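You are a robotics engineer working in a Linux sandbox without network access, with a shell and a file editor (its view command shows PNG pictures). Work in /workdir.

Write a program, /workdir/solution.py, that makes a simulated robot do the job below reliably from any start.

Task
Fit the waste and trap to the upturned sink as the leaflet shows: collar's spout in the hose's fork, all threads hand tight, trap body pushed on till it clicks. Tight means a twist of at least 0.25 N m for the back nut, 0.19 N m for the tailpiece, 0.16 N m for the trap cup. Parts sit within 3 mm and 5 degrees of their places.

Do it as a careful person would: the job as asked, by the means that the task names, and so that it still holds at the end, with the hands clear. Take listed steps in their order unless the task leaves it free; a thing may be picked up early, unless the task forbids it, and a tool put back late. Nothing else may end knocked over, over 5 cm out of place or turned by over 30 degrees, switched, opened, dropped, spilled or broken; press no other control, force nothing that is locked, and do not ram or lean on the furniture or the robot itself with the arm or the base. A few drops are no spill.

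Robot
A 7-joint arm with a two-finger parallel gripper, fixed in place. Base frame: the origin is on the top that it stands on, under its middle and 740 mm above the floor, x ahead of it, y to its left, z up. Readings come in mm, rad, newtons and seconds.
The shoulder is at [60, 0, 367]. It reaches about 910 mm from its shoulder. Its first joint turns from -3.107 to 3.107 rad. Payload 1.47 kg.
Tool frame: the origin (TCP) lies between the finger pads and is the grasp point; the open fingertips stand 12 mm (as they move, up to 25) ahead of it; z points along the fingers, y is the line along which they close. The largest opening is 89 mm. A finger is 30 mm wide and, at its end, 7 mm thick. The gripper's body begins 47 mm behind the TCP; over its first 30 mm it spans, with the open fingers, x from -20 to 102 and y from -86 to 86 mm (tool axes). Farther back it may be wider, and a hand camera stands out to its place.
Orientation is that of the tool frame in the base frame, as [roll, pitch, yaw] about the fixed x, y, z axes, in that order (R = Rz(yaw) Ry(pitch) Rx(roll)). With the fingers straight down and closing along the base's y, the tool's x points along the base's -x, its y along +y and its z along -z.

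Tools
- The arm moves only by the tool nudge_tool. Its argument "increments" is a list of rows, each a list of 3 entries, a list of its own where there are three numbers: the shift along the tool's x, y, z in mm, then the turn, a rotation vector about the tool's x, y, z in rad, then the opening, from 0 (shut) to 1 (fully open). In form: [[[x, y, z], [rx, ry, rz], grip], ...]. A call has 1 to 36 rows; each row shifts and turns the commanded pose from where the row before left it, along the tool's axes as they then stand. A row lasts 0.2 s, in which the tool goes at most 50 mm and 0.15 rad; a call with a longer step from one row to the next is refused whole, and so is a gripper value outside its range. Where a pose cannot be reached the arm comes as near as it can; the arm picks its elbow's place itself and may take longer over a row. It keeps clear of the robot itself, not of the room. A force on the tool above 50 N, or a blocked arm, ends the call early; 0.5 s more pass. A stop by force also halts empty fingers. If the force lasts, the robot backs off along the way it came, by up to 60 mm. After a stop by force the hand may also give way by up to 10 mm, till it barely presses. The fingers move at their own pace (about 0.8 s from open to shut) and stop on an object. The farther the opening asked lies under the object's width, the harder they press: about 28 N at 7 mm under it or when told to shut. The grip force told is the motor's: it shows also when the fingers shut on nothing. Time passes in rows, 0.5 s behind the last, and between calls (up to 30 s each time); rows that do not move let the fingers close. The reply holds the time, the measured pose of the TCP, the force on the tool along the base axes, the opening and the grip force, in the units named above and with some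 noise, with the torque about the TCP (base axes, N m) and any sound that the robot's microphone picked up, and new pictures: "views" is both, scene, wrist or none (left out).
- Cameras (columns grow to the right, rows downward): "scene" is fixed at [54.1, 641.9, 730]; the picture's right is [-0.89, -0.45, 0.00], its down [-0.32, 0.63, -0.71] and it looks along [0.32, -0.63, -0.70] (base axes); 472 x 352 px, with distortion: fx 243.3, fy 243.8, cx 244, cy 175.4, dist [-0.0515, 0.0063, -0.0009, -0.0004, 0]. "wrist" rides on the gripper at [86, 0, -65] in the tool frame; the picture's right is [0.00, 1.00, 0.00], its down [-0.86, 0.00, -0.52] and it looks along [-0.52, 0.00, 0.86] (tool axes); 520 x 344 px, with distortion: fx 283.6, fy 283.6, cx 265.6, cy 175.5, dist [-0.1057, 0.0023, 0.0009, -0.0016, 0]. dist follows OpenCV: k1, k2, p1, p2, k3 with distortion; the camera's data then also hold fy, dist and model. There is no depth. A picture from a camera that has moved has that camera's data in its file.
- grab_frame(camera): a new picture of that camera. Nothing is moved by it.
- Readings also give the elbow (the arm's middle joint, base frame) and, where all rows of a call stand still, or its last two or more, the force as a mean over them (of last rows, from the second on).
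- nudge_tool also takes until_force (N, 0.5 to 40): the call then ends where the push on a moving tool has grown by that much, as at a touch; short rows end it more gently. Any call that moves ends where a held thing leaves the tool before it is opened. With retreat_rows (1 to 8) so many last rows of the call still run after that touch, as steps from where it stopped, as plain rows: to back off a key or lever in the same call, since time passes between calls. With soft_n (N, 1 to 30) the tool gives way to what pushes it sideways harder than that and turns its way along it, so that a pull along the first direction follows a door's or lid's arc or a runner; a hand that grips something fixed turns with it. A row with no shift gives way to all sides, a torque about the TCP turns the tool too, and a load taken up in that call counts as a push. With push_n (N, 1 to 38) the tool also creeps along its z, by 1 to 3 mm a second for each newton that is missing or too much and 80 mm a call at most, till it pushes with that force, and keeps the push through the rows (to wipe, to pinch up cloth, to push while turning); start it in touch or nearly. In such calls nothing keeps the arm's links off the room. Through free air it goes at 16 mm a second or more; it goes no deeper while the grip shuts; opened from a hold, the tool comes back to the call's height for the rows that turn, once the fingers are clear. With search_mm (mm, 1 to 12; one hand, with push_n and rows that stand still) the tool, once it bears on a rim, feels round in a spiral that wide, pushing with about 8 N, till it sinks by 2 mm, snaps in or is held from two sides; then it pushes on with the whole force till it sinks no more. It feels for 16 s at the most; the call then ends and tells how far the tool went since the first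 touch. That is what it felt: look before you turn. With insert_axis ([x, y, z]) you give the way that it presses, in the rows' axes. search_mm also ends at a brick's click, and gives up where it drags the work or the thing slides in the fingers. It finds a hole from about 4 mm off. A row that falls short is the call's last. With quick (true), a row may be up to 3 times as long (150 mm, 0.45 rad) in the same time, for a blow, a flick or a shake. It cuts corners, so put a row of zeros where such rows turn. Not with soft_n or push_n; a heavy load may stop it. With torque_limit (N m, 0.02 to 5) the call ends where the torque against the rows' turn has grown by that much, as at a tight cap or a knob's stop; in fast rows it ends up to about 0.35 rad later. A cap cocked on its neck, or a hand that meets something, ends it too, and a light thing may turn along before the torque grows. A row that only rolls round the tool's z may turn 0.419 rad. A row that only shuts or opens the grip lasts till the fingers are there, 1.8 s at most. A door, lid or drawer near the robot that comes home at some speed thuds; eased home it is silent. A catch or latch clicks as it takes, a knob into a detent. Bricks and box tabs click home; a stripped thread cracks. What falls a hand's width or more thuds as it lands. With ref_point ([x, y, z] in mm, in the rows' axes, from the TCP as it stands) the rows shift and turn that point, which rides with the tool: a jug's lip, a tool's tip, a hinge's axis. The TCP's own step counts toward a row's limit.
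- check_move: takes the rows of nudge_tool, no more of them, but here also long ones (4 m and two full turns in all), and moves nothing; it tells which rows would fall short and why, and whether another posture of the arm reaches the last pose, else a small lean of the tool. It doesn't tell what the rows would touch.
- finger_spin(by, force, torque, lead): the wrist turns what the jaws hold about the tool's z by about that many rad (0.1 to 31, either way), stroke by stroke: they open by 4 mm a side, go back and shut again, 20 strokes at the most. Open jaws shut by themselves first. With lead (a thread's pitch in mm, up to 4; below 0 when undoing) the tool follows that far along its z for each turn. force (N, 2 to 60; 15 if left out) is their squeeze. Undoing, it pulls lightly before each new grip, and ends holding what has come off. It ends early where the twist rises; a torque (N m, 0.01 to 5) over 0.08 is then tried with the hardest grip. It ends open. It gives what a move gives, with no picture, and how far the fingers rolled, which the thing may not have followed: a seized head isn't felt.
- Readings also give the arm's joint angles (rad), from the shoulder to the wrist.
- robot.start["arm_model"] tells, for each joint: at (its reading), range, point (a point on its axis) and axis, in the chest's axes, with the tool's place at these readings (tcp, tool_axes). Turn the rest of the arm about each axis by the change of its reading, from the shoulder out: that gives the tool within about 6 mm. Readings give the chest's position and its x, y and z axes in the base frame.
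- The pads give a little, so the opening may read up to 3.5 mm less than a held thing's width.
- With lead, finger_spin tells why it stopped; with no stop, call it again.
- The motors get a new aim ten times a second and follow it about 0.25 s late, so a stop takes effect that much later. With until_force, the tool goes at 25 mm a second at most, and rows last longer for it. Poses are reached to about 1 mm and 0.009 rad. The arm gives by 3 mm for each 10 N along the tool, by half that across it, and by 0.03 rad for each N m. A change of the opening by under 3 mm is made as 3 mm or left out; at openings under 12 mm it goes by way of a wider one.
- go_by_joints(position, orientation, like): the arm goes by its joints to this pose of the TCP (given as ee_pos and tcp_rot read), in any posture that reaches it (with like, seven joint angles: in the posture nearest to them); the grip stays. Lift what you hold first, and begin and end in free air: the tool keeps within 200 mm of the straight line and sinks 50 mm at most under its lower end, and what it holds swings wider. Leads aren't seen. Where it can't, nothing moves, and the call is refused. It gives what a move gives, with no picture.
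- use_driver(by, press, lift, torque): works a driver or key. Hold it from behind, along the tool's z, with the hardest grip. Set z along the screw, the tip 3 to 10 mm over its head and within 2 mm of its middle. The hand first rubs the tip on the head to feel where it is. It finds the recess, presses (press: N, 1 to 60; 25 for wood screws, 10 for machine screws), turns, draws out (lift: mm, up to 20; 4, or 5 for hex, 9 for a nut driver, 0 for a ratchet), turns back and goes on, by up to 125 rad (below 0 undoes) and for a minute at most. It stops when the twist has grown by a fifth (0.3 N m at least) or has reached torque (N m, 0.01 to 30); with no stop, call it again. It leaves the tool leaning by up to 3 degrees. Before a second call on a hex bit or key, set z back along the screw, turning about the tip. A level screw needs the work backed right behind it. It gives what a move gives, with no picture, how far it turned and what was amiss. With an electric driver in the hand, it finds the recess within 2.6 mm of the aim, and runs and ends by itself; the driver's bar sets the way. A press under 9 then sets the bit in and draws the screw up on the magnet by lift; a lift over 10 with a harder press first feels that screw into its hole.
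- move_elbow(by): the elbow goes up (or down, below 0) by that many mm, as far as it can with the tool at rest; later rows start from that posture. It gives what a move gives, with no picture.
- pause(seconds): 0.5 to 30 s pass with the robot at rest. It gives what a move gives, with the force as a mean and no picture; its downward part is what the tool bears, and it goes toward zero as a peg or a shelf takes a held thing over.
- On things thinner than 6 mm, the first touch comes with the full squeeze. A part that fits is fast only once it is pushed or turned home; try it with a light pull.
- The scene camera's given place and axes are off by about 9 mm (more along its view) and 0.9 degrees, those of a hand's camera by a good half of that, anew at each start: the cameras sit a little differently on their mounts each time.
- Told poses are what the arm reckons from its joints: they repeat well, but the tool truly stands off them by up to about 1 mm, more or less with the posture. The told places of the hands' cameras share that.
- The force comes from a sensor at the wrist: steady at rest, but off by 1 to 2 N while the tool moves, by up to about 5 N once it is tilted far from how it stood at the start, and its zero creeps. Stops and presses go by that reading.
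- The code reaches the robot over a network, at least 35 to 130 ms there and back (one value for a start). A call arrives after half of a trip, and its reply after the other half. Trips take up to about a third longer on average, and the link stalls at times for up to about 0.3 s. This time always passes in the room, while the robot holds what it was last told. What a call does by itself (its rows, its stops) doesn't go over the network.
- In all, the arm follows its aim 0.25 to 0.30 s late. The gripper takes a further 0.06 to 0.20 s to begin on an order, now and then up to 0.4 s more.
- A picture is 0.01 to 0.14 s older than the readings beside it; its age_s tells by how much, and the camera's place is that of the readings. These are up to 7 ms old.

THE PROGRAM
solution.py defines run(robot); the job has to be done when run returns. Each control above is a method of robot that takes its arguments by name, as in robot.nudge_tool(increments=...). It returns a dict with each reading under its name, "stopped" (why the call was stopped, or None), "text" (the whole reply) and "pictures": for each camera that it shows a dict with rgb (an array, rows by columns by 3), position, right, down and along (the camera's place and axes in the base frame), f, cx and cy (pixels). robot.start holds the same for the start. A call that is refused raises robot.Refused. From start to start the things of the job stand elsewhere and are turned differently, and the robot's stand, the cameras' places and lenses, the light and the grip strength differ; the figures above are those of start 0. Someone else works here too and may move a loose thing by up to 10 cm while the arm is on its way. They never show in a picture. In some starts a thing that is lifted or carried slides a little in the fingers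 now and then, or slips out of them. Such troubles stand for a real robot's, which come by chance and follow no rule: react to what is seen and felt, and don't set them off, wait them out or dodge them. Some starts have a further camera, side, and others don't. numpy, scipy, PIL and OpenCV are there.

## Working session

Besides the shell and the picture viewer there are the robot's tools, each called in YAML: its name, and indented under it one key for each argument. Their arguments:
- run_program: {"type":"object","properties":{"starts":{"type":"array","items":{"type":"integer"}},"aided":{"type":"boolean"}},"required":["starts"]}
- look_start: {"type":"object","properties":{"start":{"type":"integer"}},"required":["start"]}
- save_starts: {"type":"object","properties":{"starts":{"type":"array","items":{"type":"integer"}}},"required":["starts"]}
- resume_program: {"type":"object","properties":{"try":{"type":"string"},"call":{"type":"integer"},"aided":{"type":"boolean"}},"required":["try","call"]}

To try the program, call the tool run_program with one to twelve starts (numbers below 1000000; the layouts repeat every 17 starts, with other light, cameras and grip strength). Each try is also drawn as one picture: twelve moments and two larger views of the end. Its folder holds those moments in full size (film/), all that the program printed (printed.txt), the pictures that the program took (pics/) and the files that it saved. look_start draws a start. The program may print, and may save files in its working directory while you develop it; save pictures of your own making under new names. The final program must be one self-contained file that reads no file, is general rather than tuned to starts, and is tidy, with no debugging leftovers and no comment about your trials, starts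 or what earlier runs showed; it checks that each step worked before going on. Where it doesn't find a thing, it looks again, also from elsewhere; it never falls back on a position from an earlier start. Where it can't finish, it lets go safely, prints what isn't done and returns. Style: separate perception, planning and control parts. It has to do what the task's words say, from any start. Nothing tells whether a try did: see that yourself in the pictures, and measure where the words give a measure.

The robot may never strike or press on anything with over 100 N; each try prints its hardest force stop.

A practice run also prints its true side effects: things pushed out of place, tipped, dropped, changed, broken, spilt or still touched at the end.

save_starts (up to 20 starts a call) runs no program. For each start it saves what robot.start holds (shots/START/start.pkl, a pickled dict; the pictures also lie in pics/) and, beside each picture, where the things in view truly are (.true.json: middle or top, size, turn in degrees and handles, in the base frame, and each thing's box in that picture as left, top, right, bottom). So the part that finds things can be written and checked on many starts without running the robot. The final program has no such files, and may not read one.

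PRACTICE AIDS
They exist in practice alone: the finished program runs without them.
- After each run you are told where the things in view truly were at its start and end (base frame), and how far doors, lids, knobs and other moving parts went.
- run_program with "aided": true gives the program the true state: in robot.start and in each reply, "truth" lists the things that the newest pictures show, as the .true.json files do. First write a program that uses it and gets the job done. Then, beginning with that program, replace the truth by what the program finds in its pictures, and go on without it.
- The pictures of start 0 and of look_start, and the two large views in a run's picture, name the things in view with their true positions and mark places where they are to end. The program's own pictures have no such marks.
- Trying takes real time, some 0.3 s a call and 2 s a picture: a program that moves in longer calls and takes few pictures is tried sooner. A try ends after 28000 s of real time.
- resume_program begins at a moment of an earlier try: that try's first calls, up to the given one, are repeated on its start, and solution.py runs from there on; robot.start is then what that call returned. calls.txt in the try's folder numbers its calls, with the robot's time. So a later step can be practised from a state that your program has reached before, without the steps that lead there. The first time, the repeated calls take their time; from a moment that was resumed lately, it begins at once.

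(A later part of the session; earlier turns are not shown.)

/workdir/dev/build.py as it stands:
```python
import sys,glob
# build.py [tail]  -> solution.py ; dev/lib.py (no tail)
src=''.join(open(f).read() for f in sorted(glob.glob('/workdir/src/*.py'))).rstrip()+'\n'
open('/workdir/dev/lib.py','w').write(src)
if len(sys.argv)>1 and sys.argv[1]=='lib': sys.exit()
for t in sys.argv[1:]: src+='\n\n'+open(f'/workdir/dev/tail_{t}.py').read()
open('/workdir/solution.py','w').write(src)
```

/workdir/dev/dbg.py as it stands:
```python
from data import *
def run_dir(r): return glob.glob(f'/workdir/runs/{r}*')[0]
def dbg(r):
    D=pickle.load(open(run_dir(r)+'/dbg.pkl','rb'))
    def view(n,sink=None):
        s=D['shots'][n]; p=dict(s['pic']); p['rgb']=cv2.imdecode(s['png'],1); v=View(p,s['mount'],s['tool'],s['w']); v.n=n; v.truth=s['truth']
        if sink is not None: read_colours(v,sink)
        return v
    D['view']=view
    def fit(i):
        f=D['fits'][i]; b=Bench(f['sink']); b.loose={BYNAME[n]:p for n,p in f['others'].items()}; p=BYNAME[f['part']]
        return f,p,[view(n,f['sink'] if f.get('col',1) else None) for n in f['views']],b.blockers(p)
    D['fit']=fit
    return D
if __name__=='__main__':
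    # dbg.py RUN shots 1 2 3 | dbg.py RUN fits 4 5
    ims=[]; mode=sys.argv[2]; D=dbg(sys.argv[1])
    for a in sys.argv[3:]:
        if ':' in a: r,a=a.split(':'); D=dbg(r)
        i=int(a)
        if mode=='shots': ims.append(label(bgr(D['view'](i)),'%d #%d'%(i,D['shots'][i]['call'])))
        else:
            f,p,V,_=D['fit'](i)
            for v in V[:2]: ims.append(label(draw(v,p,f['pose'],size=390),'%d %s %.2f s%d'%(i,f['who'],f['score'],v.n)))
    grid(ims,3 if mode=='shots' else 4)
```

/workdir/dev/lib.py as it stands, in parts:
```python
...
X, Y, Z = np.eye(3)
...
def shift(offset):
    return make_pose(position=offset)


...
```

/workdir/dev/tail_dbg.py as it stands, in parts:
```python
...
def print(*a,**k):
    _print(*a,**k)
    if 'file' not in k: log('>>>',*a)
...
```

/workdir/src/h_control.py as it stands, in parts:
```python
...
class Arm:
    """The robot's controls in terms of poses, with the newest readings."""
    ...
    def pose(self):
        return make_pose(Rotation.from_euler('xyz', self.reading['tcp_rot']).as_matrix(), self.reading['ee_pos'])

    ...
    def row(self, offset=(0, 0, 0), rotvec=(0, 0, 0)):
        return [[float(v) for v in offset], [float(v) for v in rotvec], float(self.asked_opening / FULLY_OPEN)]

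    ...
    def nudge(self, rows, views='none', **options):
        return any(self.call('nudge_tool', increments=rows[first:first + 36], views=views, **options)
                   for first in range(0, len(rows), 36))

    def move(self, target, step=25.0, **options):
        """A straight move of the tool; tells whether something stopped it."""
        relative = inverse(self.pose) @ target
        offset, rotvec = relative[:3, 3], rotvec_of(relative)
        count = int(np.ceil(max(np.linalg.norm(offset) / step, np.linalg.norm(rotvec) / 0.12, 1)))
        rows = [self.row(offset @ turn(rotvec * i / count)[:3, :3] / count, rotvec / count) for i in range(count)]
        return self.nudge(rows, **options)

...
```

```bash
cd /workdir && grep -v twist runs/027_start15/log.txt | cut -c1-260 | awk '/washer: fitted/{f=1} f' | head -50
```

```text
  208 >>> fibre washer: fitted
  217   22:examine back nut 0.25 err [-0.  -0.7 -0.2] tilt 26.1/26 true [227.0, -147.0, 19.0] moved [-0.   0.4 -1.6] [1.1 0.3 0.4]
  217 PICK #120 back nut final False w 56.5 lean 30 tilt 5 cost 6.0 [-0.1 -0.2 -0.7  3.  -0.5  0.4  0.5] 0.6s
  221   23:recheck back nut 0.25 err [ 0.1 -0.5 -0.1] tilt 26.0/26 true [227.0, -147.0, 19.0] moved [0.2 0.2 0.1] [ 0.1 -0.1  0.1]
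  226    #126 nudge_tool {'until_force': 6} [ 228.8 -147.    35.4] F [0.1, 0.3, 0.1] T [-0.03, 0.03, 0.03] w 68.0 
  230    #128 nudge_tool {'until_force': 20} [ 228.  -147.5   61.1] F [0.1, 0.2, -0.2] T [-0.03, 0.03, 0.01] w 55.5 
  233   24:in_hand back nut 0.16 err [ 0.5 -0.8  1.6] tilt 27.1/27 true [227.0, -148.0, 109.0] moved [ 1.2 -0.1 -2.7] [ 0.1  0.7 -0.9]
  233   25:in_hand back nut 0.16 err [ 0.5 -0.8  1.6] tilt 27.1/27 true [227.0, -148.0, 109.0] (27 guesses, 0.6s)
  233 >>> back nut: it cannot be put down as it is held
  236    #131 nudge_tool {'until_force': 15} [ 228.2 -147.8  165.3] F [0.0, 0.2, -0.3] T [-0.04, 0.02, 0.02] w 55.5 
  242    #134 nudge_tool {'until_force': 4} [ 228.7 -147.6   35.8] F [-0.4, 0.3, 1.2] T [-0.05, 0.06, 0.01] w 55.5 stopped in row 12: TOUCH
  244    #136 nudge_tool {'until_force': 15} [ 231.3 -147.5   65.2] F [0.0, 0.1, -0.2] T [-0.02, 0.04, 0.02] w 66.5 
  255   26:examine back nut 0.26 err [-0.1 -0.1  0.5] tilt 26.7/27 true [228.0, -148.0, 19.0] moved [ 0.7 -0.6  0.5] [-0.7 -0.3 -0. ]
  255 PICK #141 back nut final False w 56.5 lean 30 tilt 5 cost 6.2 [ 0.4 -0.6 -1.4  2.9 -1.1  0.7 -2.3] 0.5s
  262   27:recheck back nut 0.15 err [-0.3  0.5  1. ] tilt 25.5/27 true [228.0, -148.0, 19.0] moved [-0.2  0.6  0.5] [1.5 0.2 0.4]
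  267    #148 nudge_tool {'until_force': 6} [ 230.  -147.7   36.7] F [-0.1, 0.0, 0.2] T [-0.01, 0.01, 0.01] w 66.5 
  270    #150 nudge_tool {'until_force': 20} [ 229.7 -147.8   62.2] F [0.0, 0.2, -0.3] T [-0.02, 0.03, 0.02] w 55.5 
  273   28:in_hand back nut 0.23 err [ 0.3 -0.2  0.1] tilt 27.6/27 true [227.0, -148.0, 109.0] moved [-0.1  0.   0.7] [ 0.1 -1.8  0.9]
  280   29:in_hand back nut 0.22 err [ 0.6 -0.5 -0.7] tilt 2.5/1 true [449.0, 501.0, 65.0] moved [-0.   0.2  0.5] [ 0.1 -2.1  2.3]
  284    #159 nudge_tool {'until_force': 4} [458.7 492.3  61.5] F [1.7, 0.7, 0.2] T [-0.03, 0.1, 0.11] w 55.5 stopped in row 6: TOUCH
  286    #160 nudge_tool {'until_force': 15} [457.1 492.   80.8] F [0.6, 0.5, -0.3] T [-0.03, 0.11, 0.11] w 55.5 
  286   30:in_hand back nut 0.23 err [ 0.  -0.2 -0.2] tilt 1.2/3 true [450.0, 500.0, 66.0] moved [ 0.3  0.1 -0.3] [0.1 0.6 1.2]
  290    #164 nudge_tool {'until_force': 4} [457.7 491.7  63.1] F [1.4, 0.7, -0.3] T [-0.02, 0.09, 0.11] w 55.5 stopped in row 6: TOUCH
  291    #165 nudge_tool {'until_force': 15} [457.4 492.1  80.4] F [0.6, 0.5, -0.3] T [-0.03, 0.11, 0.11] w 55.5 
  292   31:in_hand back nut 0.23 err [ 0.2 -0.3  0.6] tilt 0.7/2 true [450.0, 500.0, 65.0] moved [ 0.3  0.1 -0.4] [0.  0.6 0.2]
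  295    #169 nudge_tool {'until_force': 4} [457.2 491.7  63.9] F [2.4, 0.6, 0.3] T [-0.05, 0.1, 0.12] w 55.5 stopped in row 5: TOUCH
  297    #170 nudge_tool {'until_force': 15} [455.  492.   79.2] F [0.6, 0.3, -0.4] T [-0.01, 0.12, 0.11] w 55.5 
  297 >>> back nut: it does not go into its place
  299    #171 nudge_tool {'until_force': 15} [455.8 492.4 119.4] F [0.5, 0.5, -0.2] T [-0.03, 0.1, 0.11] w 55.5 
  309    #175 nudge_tool {'until_force': 4} [ 230.  -148.8   39.4] F [0.1, 0.2, -0.2] T [-0.03, 0.03, 0.01] w 55.5 stops so far: 1, the hardest at 50 N|stopped in row 11: the force on the tool passed its limit at 50 N (the readings are from after the stop); th
  310    #176 nudge_tool {} [ 230.1 -149.    39.4] F [0.1, 0.3, -0.1] T [-0.04, 0.04, 0.01] w 66.9 stops so far: 1, the hardest at 50 N
  312    #177 nudge_tool {'until_force': 15} [ 232.8 -149.    68.8] F [0.1, 0.0, -0.3] T [-0.01, 0.05, 0.01] w 66.9 stops so far: 1, the hardest at 50 N
  313    #178 nudge_tool {} [ 237.1 -149.1  113.9] F [0.1, 0.1, -0.2] T [-0.02, 0.03, 0.0] w 66.9 stops so far: 1, the hardest at 50 N
  314    #179 go_by_joints {} [ 218.6 -188.8  147.6] F [0.1, 0.2, -0.3] T [-0.03, 0.04, 0.02] w 66.9 stops so far: 1, the hardest at 50 N
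  316    #180 go_by_joints {} [ 228.  -179.5  144.9] F [-0.1, 0.2, -0.1] T [-0.01, 0.0, -0.01] w 66.9 stops so far: 1, the hardest at 50 N
  321    #182 go_by_joints {} [ 260.9 -165.5  143.7] F [0.1, 0.2, 0.0] T [-0.02, 0.04, 0.04] w 66.9 stops so far: 1, the hardest at 50 N
  322   32:examine back nut 0.26 err [ 0.4 -0.7  0.2] tilt 27.4/27 true [228.0, -148.0, 19.0] moved [ 0.7 -1.2 -0.8] [-1.9 -0.7 -0.5]
  322 PICK #183 back nut final False w 56.5 lean 30 tilt 11 cost 7.5 [-2.  -0.6  1.3  3.   1.3  0.9 -0.6] 0.7s
  324    #184 go_by_joints {} [ 267.  -140.8  159.6] F [0.1, 0.1, -0.1] T [0.0, 0.03, 0.01] w 66.9 stops so far: 1, the hardest at 50 N
  324 >>> back nut: go_by_joints was refused: it found no way there; nothing moved
  326    #186 nudge_tool {} [ 267.1 -140.9  159.7] F [0.1, 0.2, -0.1] T [-0.01, 0.03, 0.01] w 77.5 stops so far: 1, the hardest at 50 N
  327    #187 nudge_tool {'until_force': 15} [ 266.8 -147.5  188.7] F [-0.2, 0.2, -0.3] T [-0.01, -0.02, 0.0] w 77.5 stops so far: 1, the hardest at 50 N
  328    #188 nudge_tool {} [ 264.4 -157.3  232.7] F [-0.2, 0.2, -0.3] T [0.0, -0.02, -0.01] w 77.5 stops so far: 1, the hardest at 50 N
  332    #189 go_by_joints {} [ 220.1 -179.5  144.7] F [-0.1, 0.2, 0.2] T [-0.03, 0.0, -0.02] w 77.5 stops so far: 1, the hardest at 50 N
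  336    #191 go_by_joints {} [ 261.4 -166.8  142.6] F [0.3, 0.0, -0.4] T [0.02, 0.1, 0.03] w 77.5 stops so far: 1, the hardest at 50 N
  337   33:examine back nut 0.25 err [ 0.2 -0.6  0.7] tilt 27.3/27 true [228.0, -148.0, 19.0] moved [-0.2  0.1  0.5] [ 0.3 -0.1  0.4]
  337 PICK #192 back nut final False w 56.5 lean 30 tilt 18 cost 7.0 [-2.1 -0.6  1.3  3.   1.4  0.9 -0.6] 0.9s
  340    #193 go_by_joints {} [ 261.3 -143.6  158.4] F [-0.1, 0.2, 0.0] T [-0.02, -0.01, 0.0] w 77.5 stops so far: 1, the hardest at 50 N
  341    #194 go_by_joints {} [ 247.8 -145.5  147. ] F [-0.3, 0.5, -0.1] T [-0.06, -0.02, -0.02] w 77.5 stops so far: 1, the hardest at 50 N
  341 >>> back nut: go_by_joints was refused: it found no way there; nothing moved
```

```bash
cd /workdir && grep -v twist runs/026_start1/log.txt | cut -c1-250 | awk '/55:in_hand/{f=1} f' | head -7;  grep -v twist runs/027_start4/log.txt | cut -c1-250 | awk '/tailpiece: fitted/{f=1} f' | head -50; grep "#175" runs/027_start15/log.txt; sed -n 170,178p runs/027_start15/calls.txt | cut -c1-300
```

```text
  685   55:in_hand trap body 0.11 err [-0.2  0.6  0.1] tilt 0.2/1 yaw 90.1/90.0 true [340.0, 294.0, 317.0] moved [-0.1 -0.1 -0. ] [ 0.2 -0.1 -0. ]
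  685   56:in_hand trap body 0.11 err [-0.2  0.6  0.1] tilt 0.2/1 yaw 90.1/90.0 true [340.0, 294.0, 317.0] (27 guesses, 1.5s)
  691    #313 nudge_tool {'until_force': 4} [339.7 259.8 301.7] F [-0.9, -0.5, -1.1] T [0.03, -0.15, 0.0] w 58.1 
  695    #314 nudge_tool {'until_force': 36} [340.1 260.1 287.6] F [-9.6, -7.7, 22.8] T [-0.19, 0.16, 0.02] w 58.1 heard: snap
  699    #316 nudge_tool {'until_force': 15} [340.3 259.6 307.2] F [-0.8, -0.4, -0.1] T [0.04, -0.14, 0.0] w 68.2 
  707   57:inspect trap body 0.12 err [-0.4 -0.3 -0.7] tilt 0.4/0 yaw 90.4/90.0 true [340.0, 295.0, 276.0] moved [-0.1  0.1 -0.5] [-0.   0.4  0.3]
  707 >>> trap body: fitted
  558 >>> tailpiece: fitted
  570   36:search trap body 0.15 err [1.2 0.6 0.8] tilt 89.8/90 yaw -145.1/-145.0 true [503.0, 213.0, 35.0] (8 guesses, 1.9s)
  570   37:search trap cup 0.31 err [ 0.4  0.5 -0.9] tilt 0.6/0 true [669.0, 60.0, 44.0] (8 guesses, 1.4s)
  570   38:search dip tube 0.30 err [0.7 0.4 0.6] tilt 66.9/66 true [637.0, -69.0, 26.0] (5 guesses, 0.7s)
  588   39:examine trap body 0.29 err [ 0.5  0.5 -0.4] tilt 89.6/90 yaw -145.0/-145.0 true [503.0, 213.0, 35.0] moved [-0.7 -0.2 -1.2] [-0.1  0.5  0.2]
  588 PICK #291 trap body final False w 51 lean 75 tilt 18 cost 5.1 [ 0.5  0.6 -0.   1.8 -0.3  1.   1.7] 6.0s
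  599   40:recheck trap body 0.19 err [ 0.5  0.4 -0.2] tilt 89.7/90 yaw -145.0/-145.0 true [503.0, 213.0, 35.0] moved [ 0.  -0.   0.3] [-0.1 -0.  -0.1]
  604    #297 nudge_tool {'until_force': 6} [553.  204.2  57. ] F [-0.4, -0.1, 0.6] T [0.03, -0.05, 0.0] w 62.1 
  608    #299 nudge_tool {'until_force': 20} [551.9 204.9  82.3] F [-0.3, 0.0, -0.4] T [0.0, -0.08, 0.0] w 51.5 
  610   41:in_hand trap body 0.17 err [ 0.5  0.  -0.5] tilt 91.2/91 yaw -144.2/-144.0 true [502.0, 214.0, 125.0] moved [-0.5 -0.3 -0.2] [0.3 1.6 0.3]
  610   42:in_hand trap body 0.17 err [ 0.5  0.  -0.5] tilt 91.2/91 yaw -144.2/-144.0 true [502.0, 214.0, 125.0] (27 guesses, 2.1s)
  619   43:in_hand trap body 0.07 err [0.3 1.6 0.6] tilt 0.8/1 yaw 135.8/135.0 true [329.0, -103.0, 317.0] moved [-0.7  0.2  0.9] [-0.9  0.8 -0. ]
  619   44:in_hand trap body 0.08 err [1.1 3.6 0.6] tilt 1.8/1 yaw 134.5/135.0 true [329.0, -103.0, 317.0] (27 guesses, 2.2s)
  625    #309 nudge_tool {'until_force': 4} [ 350.9 -137.9  255.6] F [-0.4, -0.1, -1.6] T [0.11, -0.08, 0.05] w 51.5 stopped in row 8: TOUCH
  628    #311 nudge_tool {'until_force': 15} [ 342.6 -167.   262.6] F [0.0, -0.5, -0.8] T [0.13, -0.09, 0.03] w 62.1 
  640   45:examine trap body -0.19 err [  29.5 -214.3  260.6] tilt 2.9/24 yaw 134.7/-136.0 true [301.0, 112.0, 34.0] moved [ 1.5 -0.1  1.4] [-0.8 -2.5 -0.5]
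  640   46:search trap body -0.06 err [ 18.1 -49.5 105.2] tilt 39.1/24 yaw -75.0/-136.0 true [301.0, 112.0, 34.0] (8 guesses, 1.2s)
  640   47:search trap body -0.06 err [-28.3  -9.2  -3.4] tilt 71.2/24 yaw -43.9/-136.0 true [301.0, 112.0, 34.0] (8 guesses, 1.1s)
  657   48:search trap body 0.24 err [-0.3  0.4  0.9] tilt 24.8/24 yaw -136.1/-136.0 true [301.0, 112.0, 34.0] (8 guesses, 3.4s)
  666   49:examine trap body 0.23 err [ 0.7 -0.2  0.2] tilt 24.4/24 yaw -135.7/-136.0 true [301.0, 112.0, 34.0] moved [ 1.  -0.6 -0.7] [-0.8 -0.2  0.1]
  666 PICK #332 trap body final False w 48.5 lean 75 tilt 52 cost 5.3 [ 0.5  0.7  0.   1.8  0.   1.6 -0.1] 0.9s
  673   50:recheck trap body 0.24 err [ 0.5 -0.6  0.2] tilt 24.6/24 yaw -135.3/-136.0 true [301.0, 112.0, 34.0] moved [-0.2 -0.4 -0. ] [-0.2 -0.5  0.2]
  678    #339 nudge_tool {'until_force': 6} [322.4 128.2  86.4] F [0.3, 0.0, 0.5] T [0.0, -0.03, -0.04] w 58.9 
  681    #341 nudge_tool {'until_force': 20} [322.7 128.2 110.5] F [0.3, 0.0, -0.3] T [0.02, -0.04, -0.04] w 48.3 
  684   51:in_hand trap body 0.21 err [-0.  -0.2 -0.1] tilt 24.2/24 yaw -135.6/-135.0 true [301.0, 111.0, 123.0] moved [ 0.4  0.1 -0.2] [ 0.1 -0.1  0.4]
  689   52:in_hand trap body 0.24 err [-0.3 -0.1  0.1] tilt 0.3/0 yaw -105.1/-105.0 true [345.0, -161.0, 317.0] moved [ 0.2 -0.  -0. ] [-0.   0.3 -0.3]
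  693    #350 nudge_tool {'until_force': 4} [ 360.1 -116.4  321.7] F [-0.1, 0.0, -0.6] T [0.05, -0.02, -0.03] w 48.3 
  696    #352 nudge_tool {'until_force': 15} [374.6 -91.4 329.3] F [-0.1, -0.1, 0.5] T [0.03, -0.02, -0.06] w 59.6 
  706   53:examine trap body 0.17 err [-0.4 -0.  -0.6] tilt 0.5/0 yaw -104.6/-104.0 true [345.0, -161.0, 277.0] moved [-0.3 -0.1 -8.8] [0.2 0.2 0.5]
  706 PICK #359 trap body final True w 57 lean 0 tilt 0 cost 0.4 [ 0.5 -0.7 -0.7  2.4 -0.4  1.4  2.4] 1.9s
  715   54:recheck trap body 0.12 err [-0.2 -0.1 -0.8] tilt 0.1/0 yaw -104.6/-104.0 true [345.0, -161.0, 277.0] moved [ 0.2 -0.1 -0.1] [ 0.2 -0.5  0. ]
  720    #366 nudge_tool {'until_force': 6} [ 353.5 -127.2  292.4] F [0.1, -0.2, 0.4] T [0.02, 0.0, 0.0] w 67.6 
  723    #368 nudge_tool {'until_force': 20} [ 353.5 -127.2  317.7] F [0.0, -0.2, -0.4] T [0.05, -0.02, 0.0] w 58.0 
  726   55:in_hand trap body 0.18 err [-0.3 -0.1 -0. ] tilt 0.6/0 yaw -104.4/-104.0 true [344.0, -161.0, 367.0] moved [ 0.4 -0.2 -0. ] [ 0.6  0.2 -0.2]
  726   56:in_hand trap body 0.18 err [-0.3 -0.1 -0. ] tilt 0.6/0 yaw -104.4/-104.0 true [344.0, -161.0, 367.0] (27 guesses, 2.1s)
  732   57:in_hand trap body 0.20 err [ 0.4  0.2 -0.2] tilt 0.2/1 yaw 45.1/45.0 true [379.0, -103.0, 318.0] moved [0.1 0.1 0. ] [ 0.1  0.2 -0. ]
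  737    #375 nudge_tool {'until_force': 4} [ 353.4 -127.2  301.6] F [0.3, 0.0, -0.4] T [0.02, -0.03, 0.0] w 58.0 
  741    #376 nudge_tool {'until_force': 36} [ 355.  -127.   286.4] F [-6.8, 5.2, 22.5] T [0.21, 0.16, 0.04] w 58.0 heard: snap
  745    #378 nudge_tool {'until_force': 15} [ 353.1 -127.2  306.5] F [-0.1, 0.0, 0.3] T [-0.01, -0.03, 0.01] w 68.3 
  754   58:inspect trap body 0.19 err [ 0.3  0.6 -1.1] tilt 0.3/0 yaw 45.1/45.0 true [378.0, -103.0, 276.0] moved [-0.2  0.1 -0.9] [0.1 0.3 0.2]
  754 >>> trap body: fitted
  764   59:examine dip tube 0.28 err [ 0.7 -0.4  0.4] tilt 65.8/66 true [637.0, -69.0, 26.0] moved [-0.  -0.8 -0.2] [ 0.5 -0.9  0.1]
  764 PICK #389 dip tube final True w 25 lean 45 tilt 21 cost 1.2 [ 0.   1.1 -0.   0.9 -0.2  1.4  2.5] 1.6s
  772   60:recheck dip tube 0.28 err [ 0.9 -0.3 -0.2] tilt 67.2/66 true [637.0, -69.0, 26.0] moved [ 0.2  0.1 -0.6] [-1.   1.   0.4]
  777    #395 nudge_tool {'until_force': 6} [661.7 -50.1  51.3] F [0.0, 0.1, 0.6] T [-0.02, -0.02, -0.01] w 35.6 
  780    #397 nudge_tool {'until_force': 20} [661.3 -50.3  76.1] F [0.1, 0.1, 0.6] T [-0.01, -0.03, -0.01] w 25.3 
  782   61:in_hand dip tube 0.21 err [-0.1 -0.   0.4] tilt 64.9/64 true [638.0, -70.0, 115.0] moved [0. 0. 1.] [-0.  -2.2  0.2]
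  788   62:in_hand dip tube 0.23 err [ 0.4 -0.1  0.2] tilt 4.9/5 true [353.0, -127.0, 375.0] moved [-0.8  0.1 -0.2] [ 0.  -5.  -0.3]
  798    #405 nudge_tool {'until_force': 4} [ 359.4 -123.1  332.8] F [-0.4, -0.1, 1.3] T [0.03, -0.03, -0.03] w 25.3 stopped in row 36: TOUCH
  800    #407 nudge_tool {'until_force': 15} [ 375.  -114.3  356.4] F [-0.2, -0.3, 0.6] T [0.04, -0.06, -0.04] w 36.3 
  309    #175 nudge_tool {'until_force': 4} [ 230.  -148.8   39.4] F [0.1, 0.2, -0.2] T [-0.03, 0.03, 0.01] w 55.5 stops so far: 1, the hardest at 50 N|stopped in row 11: the force on the tool passed its limit at 50 N (the readings are from after the stop); the commanded pose is now the measured one
170 296.9 s nudge_tool
171 299.3 s nudge_tool
172 301.6 s go_by_joints
173 304.0 s go_by_joints
174 305.7 s go_by_joints
175 308.6 s nudge_tool
176 309.6 s nudge_tool
177 311.6 s nudge_tool
178 312.8 s nudge_tool
```

```bash
cd /workdir && grep -v twist runs/027_start13/log.txt | cut -c1-230 | awk '/nut: fitted/{f=1} f' | head -42; OMP_NUM_THREADS=1 python3 dev/dbg.py 027_start10 fits 61 62 027_start13:54 
```

```text
  419 >>> back nut: fitted
  429   27:examine tailpiece 0.16 err [ 0.6  0.6 -0.9] tilt 97.5/98 true [203.0, -303.0, 24.0] moved [-0.6  0.5  0. ] [-1.4  0.7  0.4]
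  429 PICK #199 tailpiece final False w 39 lean 90 tilt 8 cost 5.6 [-1.2  0.1  0.   2.6  0.2  0.5  0.6] 0.8s
  434   28:recheck tailpiece 0.15 err [ 0.5  0.7 -0.6] tilt 97.8/98 true [203.0, -303.0, 24.0] moved [-0.   0.1  0.3] [ 0.2 -0.1 -0.2]
  439    #205 nudge_tool {'until_force': 6} [ 195.7 -317.5   32.3] F [-0.6, 0.3, 0.3] T [-0.04, -0.09, -0.02] w 49.6 
  442    #207 nudge_tool {'until_force': 20} [ 195.9 -316.6   57.4] F [-0.4, 0.5, -0.4] T [-0.07, -0.05, -0.03] w 38.4 
  445   29:in_hand tailpiece 0.18 err [1.2 0.1 0.4] tilt 98.3/98 true [202.0, -302.0, 114.0] moved [-0.5  0.2 -1.1] [ 0.  -0.7 -0.2]
  445   30:in_hand tailpiece 0.18 err [1.2 0.1 0.3] tilt 98.3/98 true [202.0, -302.0, 114.0] (27 guesses, 1.1s)
  455   31:in_hand tailpiece 0.20 err [0.3 0.6 0. ] tilt 0.5/0 true [340.0, 102.0, 206.0] moved [0.1 0.  0.1] [ 0.   0.3 -0.2]
  455   32:in_hand tailpiece 0.21 err [ 0.3  0.7 -0. ] tilt 0.5/0 true [340.0, 102.0, 206.0] (27 guesses, 0.9s)
  462    #217 nudge_tool {'until_force': 4} [343.9  91.4 180.5] F [0.0, 0.0, 0.6] T [0.08, 0.0, -0.02] w 38.4 stopped in row 18: TOUCH
  465    #219 nudge_tool {'until_force': 15} [350.8  62.4 180.4] F [0.1, 0.7, -0.5] T [0.07, 0.03, 0.03] w 49.6 
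  476   33:examine tailpiece 0.21 err [ 0.8  0.6 -0.4] tilt 0.6/0 true [340.0, 101.0, 165.0] moved [-0.3 -0.5 -0.6] [-0.5 -0.5  0.2]
  476 PICK #227 tailpiece final True w 39 lean 0 tilt 1 cost 0.1 [ 0.4 -0.5  0.   2.7 -0.   1.   0.4] 0.9s
  481   34:recheck tailpiece 0.10 err [ 0.5  1.  -0.3] tilt 0.4/0 true [340.0, 101.0, 165.0] moved [-0.4  0.4  0.1] [ 0.7  0.6 -0. ]
  486    #233 nudge_tool {'until_force': 6} [340.7 102.  192.3] F [-0.3, 0.3, 0.2] T [-0.05, -0.05, -0.01] w 49.6 
  490    #235 nudge_tool {'until_force': 20} [340.4 101.8 217.3] F [-0.1, 0.1, -0.4] T [-0.01, -0.01, -0.02] w 40.0 
  493   35:in_hand tailpiece 0.23 err [ 0.4  0.9 -0.1] tilt 0.6/0 true [340.0, 101.0, 255.0] moved [-0.1  0.1  0.2] [ 0.2 -0.6  0.1]
  498   36:in_hand tailpiece 0.20 err [0.7 0.4 0. ] tilt 0.5/1 true [340.0, 210.0, 252.0] moved [-0.1  0.   0. ] [0.1 0.4 0. ]
  498   37:in_hand tailpiece 0.20 err [ 0.8  0.4 -0. ] tilt 0.5/1 true [340.0, 210.0, 252.0] (27 guesses, 1.4s)
  503    #242 nudge_tool {'until_force': 4} [340.3 210.8 257.1] F [-0.9, 0.3, 0.6] T [-0.04, -0.05, 0.0] w 40.0 stopped in row 9: TOUCH
  511    #243 nudge_tool {'push_n': 4, 'torque_limit': 0.3} [340.  210.7 254.4] F [-2.2, 0.3, 3.3] T [-0.04, -0.03, 0.03] w 40.0 
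  565    #247 finger_spin {'by': 12, 'force': 15, 'torque': 0.12, 'lead': 3.0} [340.1 211.2 248.6] F [-0.3, 0.1, -0.1] T [-0.01, -0.04, -0.02] w 60.0 fingers rolled: 12.008|strokes: 5
  613    #272 nudge_tool {'until_force': 15} [341.1 210.4 277.9] F [-0.7, 0.3, -0.4] T [-0.02, -0.1, -0.02] w 50.0 
  622   38:inspect tailpiece 0.24 err [-0.1  0.8 -0.4] tilt 0.3/0 true [340.0, 210.0, 221.0] moved [-0.3  0.1 -0.4] [0.1 0.2 0. ]
  622 >>> tailpiece: fitted
  636   39:search trap body 0.33 err [-1.1  2.  -0.6] tilt 89.7/90 yaw 14.8/15.0 true [406.0, 637.0, 43.0] (8 guesses, 3.6s)
  636   40:search trap cup 0.37 err [-0.1  1.8 -2. ] tilt 1.1/0 true [434.0, 522.0, 44.0] (8 guesses, 1.0s)
  636   41:search dip tube 0.24 err [-0.3  0.8 -1.1] tilt 0.3/0 true [311.0, 429.0, 36.0] (2 guesses, 0.3s)
  654   42:examine trap body 0.31 err [-0.9  1.3 -0.1] tilt 90.1/90 yaw 14.8/15.0 true [406.0, 637.0, 43.0] moved [ 0.2 -0.6  0.4] [ 0.4  0.4 -0. ]
  654 PICK #290 trap body final False w 51 lean 75 tilt 17 cost 5.1 [ 1.1  0.9  0.   1.5  0.1  0.5 -0.8] 2.5s
  664   43:recheck trap body 0.22 err [-0.6  1.5 -0.1] tilt 90.1/90 yaw 15.0/15.0 true [406.0, 637.0, 43.0] moved [0.3 0.1 0.1] [-0.  -0.3  0.2]
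  670    #297 nudge_tool {'until_force': 6} [360.7 664.3  57.1] F [-0.5, 0.2, 0.3] T [-0.04, -0.07, -0.04] w 62.0 
  673    #299 nudge_tool {'until_force': 20} [360.9 664.5  83.2] F [-1.0, 0.3, -0.7] T [-0.02, -0.11, -0.07] w 50.0 
  676   44:in_hand trap body 0.15 err [0.  0.6 0.4] tilt 90.0/90 yaw 15.0/15.0 true [406.0, 637.0, 133.0] moved [-1.6  0.1 -1.6] [-0.4 -0.1 -0. ]
  676   45:in_hand trap body 0.16 err [ 0.4  0.4 -0.2] tilt 90.3/90 yaw 15.1/15.0 true [406.0, 637.0, 133.0] (27 guesses, 1.9s)
  685   46:in_hand trap body 0.09 err [ 0.7 -0.6  2.8] tilt 3.4/7 yaw -150.3/-150.0 true [307.0, 195.0, 315.0] moved [-1.5  0.2  2.3] [0.4 3.5 0. ]
  685   47:in_hand trap body 0.12 err [-1.   0.9 -1. ] tilt 8.3/7 yaw -150.1/-150.0 true [307.0, 195.0, 315.0] (27 guesses, 1.8s)
  692    #309 nudge_tool {'until_force': 4} [347.6 202.7 246.1] F [-0.2, 0.3, -0.8] T [0.01, -0.04, -0.01] w 50.0 
  695    #311 nudge_tool {'until_force': 15} [368.7 182.1 251.8] F [-0.4, 0.3, -0.2] T [0.02, 0.02, -0.02] w 62.4 
  706   48:examine trap body -0.09 err [ 3.5  0.6 11.2] tilt 4.3/13 yaw -151.6/-149.0 true [302.0, 194.0, 276.0] moved [-3.6  1.6  1.5] [ 1.5  4.2 -1.9]
  706   49:search trap body -0.07 err [ -53.8 -131.5 -104.7] tilt 18.8/13 yaw 59.0/-149.0 true [302.0, 194.0, 276.0] (8 guesses, 1.2s)
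```

```bash
cd /workdir && cat > dev/tail_x.py <<'E'
np.set_printoptions(precision=2,suppress=True,linewidth=200)
def run(robot):
    robot.start.setdefault('pictures',{})
    if 'wrist' not in robot.start['pictures']: robot.start['pictures']=robot.grab_frame(camera='wrist')['pictures']
    arm=Arm(robot); arm.asked_opening=0
    print(arm.pose[:3,3],arm.joints)
    arm.move(shift(-30*Z)@arm.pose,4)
    for i in range(9):
        arm.nudge([arm.row(-1.5*Z@arm.pose[:3,:3])],views='both' if i==3 else 'none')
        r=arm.reading; print(r['ee_pos'],r['ft_force'],r['torque'],arm.joints,r['stopped'])
        if r['stopped'] or abs(r['ft_force'][2])>8: break
E
python3 dev/build.py x
```

```text
(no output)
```

resume_program:
  try: "027_start15"
  call: 174
  aided: true

```text
start 15: the program ran to its end; ended at 316 s after 11 calls; force stops 0; side effects: sk nut is still touched; picture: runs/028_start15/film.png
truly, at the start (base frame, mm): waste seal middle [365.0, -190.0, 30.0], turned 90.0 degrees; overflow collar middle [388.0, -314.0, 29.0], turned -112.0 degrees; fibre washer middle [443.0, -203.0, 25.0], turned 87.0 degrees; dip tube middle [276.0, 351.0, 26.0], turned -8.0 degrees; back nut middle [227.0, -147.0, 19.0], turned -117.0 degrees; tailpiece middle [281.0, -282.0, 51.0], turned -116.0 degrees; trap body middle [407.0, 491.0, 43.0], turned -54.0 degrees; trap cup middle [227.0, 350.0, 34.0], turned 109.0 degrees
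truly, at the end (base frame, mm): overflow collar middle [340.0, 123.0, 157.0], turned 90.0 degrees; fibre washer middle [340.0, 110.0, 170.0], turned 86.0 degrees; dip tube middle [276.0, 351.0, 26.0], turned -8.0 degrees; back nut middle [228.0, -148.0, 19.0], turned -118.0 degrees; tailpiece middle [281.0, -282.0, 51.0], turned -116.0 degrees; trap body middle [397.0, 492.0, 43.0], turned -62.0 degrees; trap cup middle [227.0, 350.0, 34.0], turned 109.0 degrees
[ 229.4 -147.3   77.9] [ 0.78 -0.27 -1.75  2.95 -1.04  0.39 -2.34]
[229.7, -148.1, 46.5] [0.0, 0.1, -0.1] [-0.01, 0.03, 0.01] [ 1.17 -0.43 -2.21  2.86 -1.39  0.42 -2.08] None
[229.9, -148.4, 45.5] [0.0, 0.2, -0.2] [-0.04, 0.02, 0.01] [ 1.18 -0.44 -2.22  2.85 -1.41  0.42 -2.07] None
[229.7, -147.9, 43.5] [-0.1, 0.2, -0.2] [-0.03, 0.0, 0.01] [ 1.19 -0.45 -2.23  2.85 -1.43  0.43 -2.06] None
[229.8, -148.0, 42.3] [0.0, 0.2, 0.1] [-0.03, 0.02, 0.01] [ 1.19 -0.46 -2.24  2.85 -1.44  0.43 -2.05] None
[229.6, -148.4, 41.1] [0.1, 0.1, 0.1] [-0.02, 0.03, 0.02] [ 1.2  -0.47 -2.25  2.84 -1.45  0.43 -2.04] None
[229.7, -148.2, 39.6] [0.2, 0.2, 0.0] [-0.02, 0.04, 0.01] [ 1.23 -0.46 -2.27  2.84 -1.46  0.42 -2.03] None
[229.1, -148.3, 37.5] [-0.8, -0.2, 0.4] [-0.03, 0.05, 0.0] [ 1.24 -0.47 -2.29  2.83 -1.47  0.43 -2.02] None
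[229.3, -148.2, 37.5] [-2.5, -1.2, 4.0] [-0.11, 0.11, -0.05] [ 1.24 -0.47 -2.29  2.83 -1.48  0.43 -2.01] None
[229.4, -148.1, 37.3] [-3.5, -0.9, 13.4] [-0.13, 0.25, -0.08] [ 1.24 -0.47 -2.28  2.83 -1.48  0.44 -2.  ] None
```

```bash
cd /workdir && grep -v twist runs/027_start10/log.txt | cut -c1-230 | awk '/seal: fitted/{f=1} /collar: fitted/{f=0} /nut: fitted/{f=1} /tailpiece: fitted/{f=0} f' | head -60; grep twist runs/027_start4/log.txt | cut -c1-100
```

```text
  124 >>> waste seal: fitted
  135   15:examine overflow collar 0.30 err [-0.7 -0.6 -0.5] tilt 0.4/0 yaw -148.0/-149.0 true [232.0, -280.0, 29.0] moved [-1.   0.4  1.5] [-6.1  2.5  0.1]
  135 PICK #66 overflow collar final True w 57 lean 0 tilt 0 cost 0.4 [-1.   0.  -0.   2.7  0.   0.4  2.1] 0.6s
  141   16:recheck overflow collar 0.19 err [ 0.5 -0.4 -0.4] tilt 0.4/0 yaw -147.8/-149.0 true [232.0, -280.0, 29.0] moved [1.1 0.1 0.1] [-0.4 -0.6  0.1]
  146    #72 nudge_tool {'until_force': 6} [ 244.  -273.9   59.2] F [-0.1, -0.6, 1.4] T [0.06, -0.02, 0.0] w 67.2 stopped in row 10: TOUCH
  146 >>> overflow collar: the fingers met something on the way down
  149    #74 nudge_tool {'until_force': 15} [ 243.4 -272.8   88.7] F [0.0, -0.1, -0.2] T [0.01, -0.01, 0.0] w 78.3 
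  155   17:examine overflow collar -0.26 err [ 25.6 -44.1  -3.4] tilt 8.6/0 yaw -143.0/-148.0 true [205.0, -234.0, 29.0] moved [-1.8  2.4 -3. ] [ 8.1 -2.5  5.1]
  155   18:search overflow collar 0.30 err [-0.4 -0.6  0.4] tilt 0.4/0 yaw -147.2/-148.0 true [205.0, -234.0, 29.0] (8 guesses, 0.5s)
  163   19:examine overflow collar 0.27 err [ 0.4 -0.3  0.2] tilt 0.8/0 yaw -147.4/-148.0 true [205.0, -234.0, 29.0] moved [ 0.8  0.4 -0.3] [-0.1  0.3 -0.2]
  163 PICK #83 overflow collar final True w 57 lean 0 tilt 1 cost 0.8 [-1.  -0.1  0.   2.9 -0.   0.3 -1.2] 0.3s
  169   20:recheck overflow collar 0.25 err [ 0.1 -0.1 -0.4] tilt 0.6/0 yaw -147.4/-148.0 true [205.0, -234.0, 29.0] moved [-0.3  0.2 -0.5] [ 0.2 -0.1  0. ]
  175    #89 nudge_tool {'until_force': 6} [ 216.8 -227.1   43.5] F [0.1, 0.1, 0.0] T [-0.01, 0.01, 0.0] w 68.5 
  178    #91 nudge_tool {'until_force': 20} [ 216.7 -227.6   68.5] F [0.0, -0.1, -0.6] T [0.01, 0.0, -0.01] w 56.1 
  181   21:in_hand overflow collar 0.23 err [ 0.5 -0.2  0.6] tilt 1.0/0 yaw -146.9/-148.0 true [205.0, -235.0, 118.0] moved [0.1 0.2 0.1] [ 0.3 -0.2 -0.5]
  189   22:in_hand overflow collar 0.21 err [ 0.5 -0.2  0.1] tilt 0.3/1 yaw 46.0/45.0 true [504.0, 24.0, 230.0] moved [-0.1 -0.   0.1] [-0.2 -0.  -0. ]
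  198    #100 nudge_tool {'until_force': 4} [494.9  14.8 171.8] F [-0.3, -0.1, 0.8] T [0.02, 0.0, 0.0] w 56.1 stopped in row 33: TOUCH
  201    #102 nudge_tool {'until_force': 15} [495.   14.1 202.5] F [-0.1, -0.4, 0.0] T [0.06, -0.01, -0.01] w 68.5 
  210   23:inspect overflow collar 0.23 err [-0.2 -0.2  0.2] tilt 1.4/0 yaw 46.0/45.0 true [504.0, 24.0, 157.0] moved [-0.7 -0.1  0.2] [-0.  -1.4 -0.1]
  478 >>> back nut: fitted
  486   38:examine tailpiece 0.29 err [-0.5 -0.6 -1. ] tilt 0.2/0 true [156.0, -173.0, 51.0] moved [ 1.   3.1 -1.3] [-1.1  0.9 -0.1]
  486 PICK #218 tailpiece final False w 39 lean 30 tilt 30 cost 4.4 [-1.1  0.1  0.   2.6  0.   1.   0. ] 1.3s
  493   39:recheck tailpiece 0.24 err [-0.6 -0.1 -0.2] tilt 1.3/0 true [156.0, -173.0, 51.0] moved [-0.2  0.5  0.8] [1.3 0.2 0. ]
  498    #224 nudge_tool {'until_force': 6} [ 157.4 -178.4   76. ] F [0.3, -0.6, -0.7] T [0.14, 0.04, 0.0] w 50.0 
  502    #226 nudge_tool {'until_force': 20} [ 157.  -178.8  100.4] F [0.2, -0.6, -0.9] T [0.12, 0.03, 0.0] w 39.3 
  504   40:in_hand tailpiece -0.03 err [ 0.4 -0.3 19. ] tilt 2.8/0 true [155.0, -173.0, 121.0] moved [ 1.5 -0.5 -0.1] [-0.4  1.1  5.4]
  504   41:in_hand tailpiece 0.03 err [ 0.4 -1.8  9.6] tilt 5.4/0 true [155.0, -173.0, 121.0] (27 guesses, 1.4s)
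  504 >>> tailpiece: it does not show between the fingers
  508    #229 nudge_tool {'until_force': 15} [ 156.7 -179.1  206. ] F [0.2, -0.6, -1.0] T [0.13, 0.04, -0.01] w 38.9 
  511    #231 nudge_tool {'until_force': 4} [ 157.  -179.3   95.8] F [0.3, -0.4, 0.8] T [0.05, 0.02, 0.02] w 38.9 stopped in row 7: TOUCH
  514    #233 nudge_tool {'until_force': 15} [ 163.3 -193.5  121.5] F [0.3, -0.6, -0.4] T [0.1, 0.04, 0.01] w 50.0 
  523   42:examine tailpiece 0.26 err [ 0.3 -0.1 -1.6] tilt 0.3/0 true [155.0, -174.0, 51.0] moved [-0.1 -1.1 -1.4] [-1.3 -0.3 -0. ]
  523 PICK #238 tailpiece final False w 39 lean 30 tilt 30 cost 4.6 [-0.8 -0.  -0.   2.7 -0.2  1.  -0.2] 1.0s
  530   43:recheck tailpiece 0.25 err [-0.7  0.1 -0.1] tilt 0.4/0 true [155.0, -174.0, 51.0] moved [-0.9  0.3  1.5] [0.4 0.  0. ]
  535    #244 nudge_tool {'until_force': 6} [ 159.4 -176.8   75.7] F [0.2, -1.0, -0.4] T [0.14, 0.04, -0.06] w 50.0 
  539    #246 nudge_tool {'until_force': 20} [ 159.5 -176.5  100.9] F [0.3, -0.7, -0.9] T [0.1, 0.06, -0.03] w 39.9 
  542   44:in_hand tailpiece 0.20 err [ 0.3 -0.4  0.5] tilt 1.4/0 true [155.0, -174.0, 141.0] moved [ 0.5 -0.1 -1.5] [-0.   1.3  0.3]
  544   45:in_hand tailpiece 0.22 err [ 0.5 -1.4  0.8] tilt 0.5/1 true [181.0, -217.0, 91.0] moved [ 0.1  0.1 -0.3] [ 0.  -0.5 -0.4]
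  550    #253 nudge_tool {'until_force': 4} [ 183.3 -222.7   76.2] F [0.5, -1.0, -0.2] T [0.13, 0.02, -0.01] w 39.9 stopped in row 16: TOUCH
  553    #255 nudge_tool {'until_force': 15} [ 191.8 -235.7  102.1] F [0.4, -0.4, -0.7] T [0.09, 0.06, 0.01] w 50.0 
  563   46:examine tailpiece 0.23 err [-0.1  0.2 -1.8] tilt 0.5/0 true [181.0, -218.0, 51.0] moved [ 0.1  0.7 -3. ] [ 0.3 -0.6 -0.1]
  563 PICK #261 tailpiece final True w 39 lean 0 tilt 1 cost 0.8 [-1.6 -0.5  0.7  3.   0.6  0.6  1.2] 1.0s
  569   47:recheck tailpiece 0.21 err [-0.3  0.4 -1.2] tilt 0.2/0 true [181.0, -218.0, 51.0] moved [-0.2  0.2  0.7] [-0.3  0.4 -0. ]
  574    #268 nudge_tool {'until_force': 6} [ 179.3 -216.8   76.5] F [-0.3, -0.3, -0.6] T [0.05, -0.05, -0.01] w 50.0 
  578    #270 nudge_tool {'until_force': 20} [ 179.4 -217.4  101. ] F [0.2, -0.5, -0.9] T [0.08, 0.03, 0.0] w 39.9 
  580   48:in_hand tailpiece 0.18 err [ 0.5  0.  -0.5] tilt 0.5/0 true [180.0, -217.0, 141.0] moved [-1.3  0.1 -1.3] [ 0.1 -0.6  0. ]
  580   49:in_hand tailpiece 0.18 err [ 0.5  0.  -0.5] tilt 0.5/0 true [180.0, -217.0, 141.0] (27 guesses, 1.3s)
  589   50:in_hand tailpiece 0.19 err [ 0.8  0.2 -0.3] tilt 0.9/1 true [495.0, 14.0, 253.0] moved [-0.3  0.1 -0. ] [0.1 0.7 0. ]
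  589   51:in_hand tailpiece 0.19 err [ 0.8  0.2 -0.4] tilt 0.9/1 true [495.0, 14.0, 253.0] (27 guesses, 1.7s)
  595    #279 nudge_tool {'until_force': 4} [494.1  15.2 255.1] F [0.0, -0.6, -0.2] T [0.01, 0.04, 0.01] w 39.7 stopped in row 8: TOUCH
  603    #280 nudge_tool {'push_n': 4, 'torque_limit': 0.3} [493.8  13.5 252.8] F [-0.9, -1.3, 2.7] T [-0.07, -0.13, 0.02] w 39.7 
  656    #284 finger_spin {'by': 12, 'force': 15, 'torque': 0.12, 'lead': 3.0} [495.3  14.3 249.6] F [-0.2, -0.7, -0.9] T [0.1, -0.02, 0.0] w 58.4 fingers rolled: 12.008|strokes: 5
  713    #321 nudge_tool {'until_force': 15} [496.1  15.1 278.8] F [0.2, -0.6, -1.3] T [0.08, 0.03, -0.01] w 50.0 
  723   52:inspect tailpiece 0.22 err [ 0.3 -0.2 -0.5] tilt 0.3/0 true [495.0, 14.0, 221.0] moved [ 0.1 -0.4 -0.5] [-0.2 -0.2  0. ]
  342    #145 finger_spin {'by': 12, 'force': 15, 'torque': 0.12, 'lead': 3.0} [ 353.7 -127.2  197.2
  348    twist -0.000 j7 -0.80 [-0.0, -0.0, -0.0] F [0.1, 0.1, 0.4]
  353    twist 0.129 j7 -0.67 [0.15, 0.12, 0.13] F [-0.1, 0.2, 0.4]
  356    twist 0.170 j7 -0.62 [0.2, 0.17, 0.17] F [-0.1, 0.2, 0.6]
  359    twist 0.219 j7 -0.58 [0.25, 0.22, 0.2] F [-0.3, -0.1, 0.6]
  362    twist 0.240 j7 -0.53 [0.28, 0.24, 0.21] F [-0.3, -0.1, 0.5]
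  366    twist 0.252 j7 -0.48 [0.33, 0.23, 0.25] F [0.0, -0.6, 0.2]
  369    twist 0.320 j7 -0.44 [0.4, 0.32, 0.29] F [-0.3, -0.1, 0.5]
  372    twist 0.350 j7 -0.39 [0.42, 0.35, 0.32] F [-0.3, -0.1, 0.6]
  375    twist 0.419 j7 -0.34 [0.51, 0.42, 0.37] F [-0.3, -0.3, 0.6]
  378    twist 0.510 j7 -0.30 [0.58, 0.51, 0.41] F [-0.1, -0.2, 0.7]
  505    #224 finger_spin {'by': 12, 'force': 15, 'torque': 0.12, 'lead': 3.0} [ 353.7 -126.9  247.8
  511    twist -0.000 j7 -0.65 [-0.0, -0.0, -0.0] F [0.1, 0.1, 0.3]
  516    twist 0.290 j7 -0.54 [0.29, 0.29, 0.28] F [-0.2, 0.2, 0.5]
  519    twist 0.300 j7 -0.49 [0.29, 0.3, 0.3] F [-0.4, -0.3, 0.6]
  522    twist 0.321 j7 -0.45 [0.34, 0.32, 0.32] F [-0.3, -0.4, 0.7]
  525    twist 0.310 j7 -0.40 [0.32, 0.29, 0.31] F [-0.2, -0.3, 0.6]
  528    twist 0.430 j7 -0.36 [0.43, 0.41, 0.43] F [1.8, -0.6, 0.6]
  532    twist 0.320 j7 -0.31 [0.32, 0.34, 0.28] F [-2.6, 0.3, 1.8]
  535    twist 0.279 j7 -0.26 [0.28, 0.27, 0.28] F [2.3, -0.5, 0.4]
  538    twist 0.199 j7 -0.21 [0.22, 0.2, 0.18] F [1.7, -0.9, 0.7]
  541    twist 0.430 j7 -0.17 [0.46, 0.43, 0.4] F [-0.1, 0.3, 0.7]
  544    twist 0.701 j7 -0.13 [0.7, 0.72, 0.63] F [2.5, -1.3, 0.6]
  923    #442 finger_spin {'by': 12, 'force': 15, 'torque': 0.12, 'lead': 3.0} [ 353.8 -126.8  333.4
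  930    twist -0.000 j7 -0.49 [-0.01, -0.0, -0.0] F [-0.2, 0.2, 0.4]
  934    twist 0.260 j7 -0.38 [0.26, 0.26, 0.26] F [0.0, -0.1, 0.6]
  938    twist 0.270 j7 -0.34 [0.27, 0.27, 0.27] F [-0.3, -0.1, 0.5]
```

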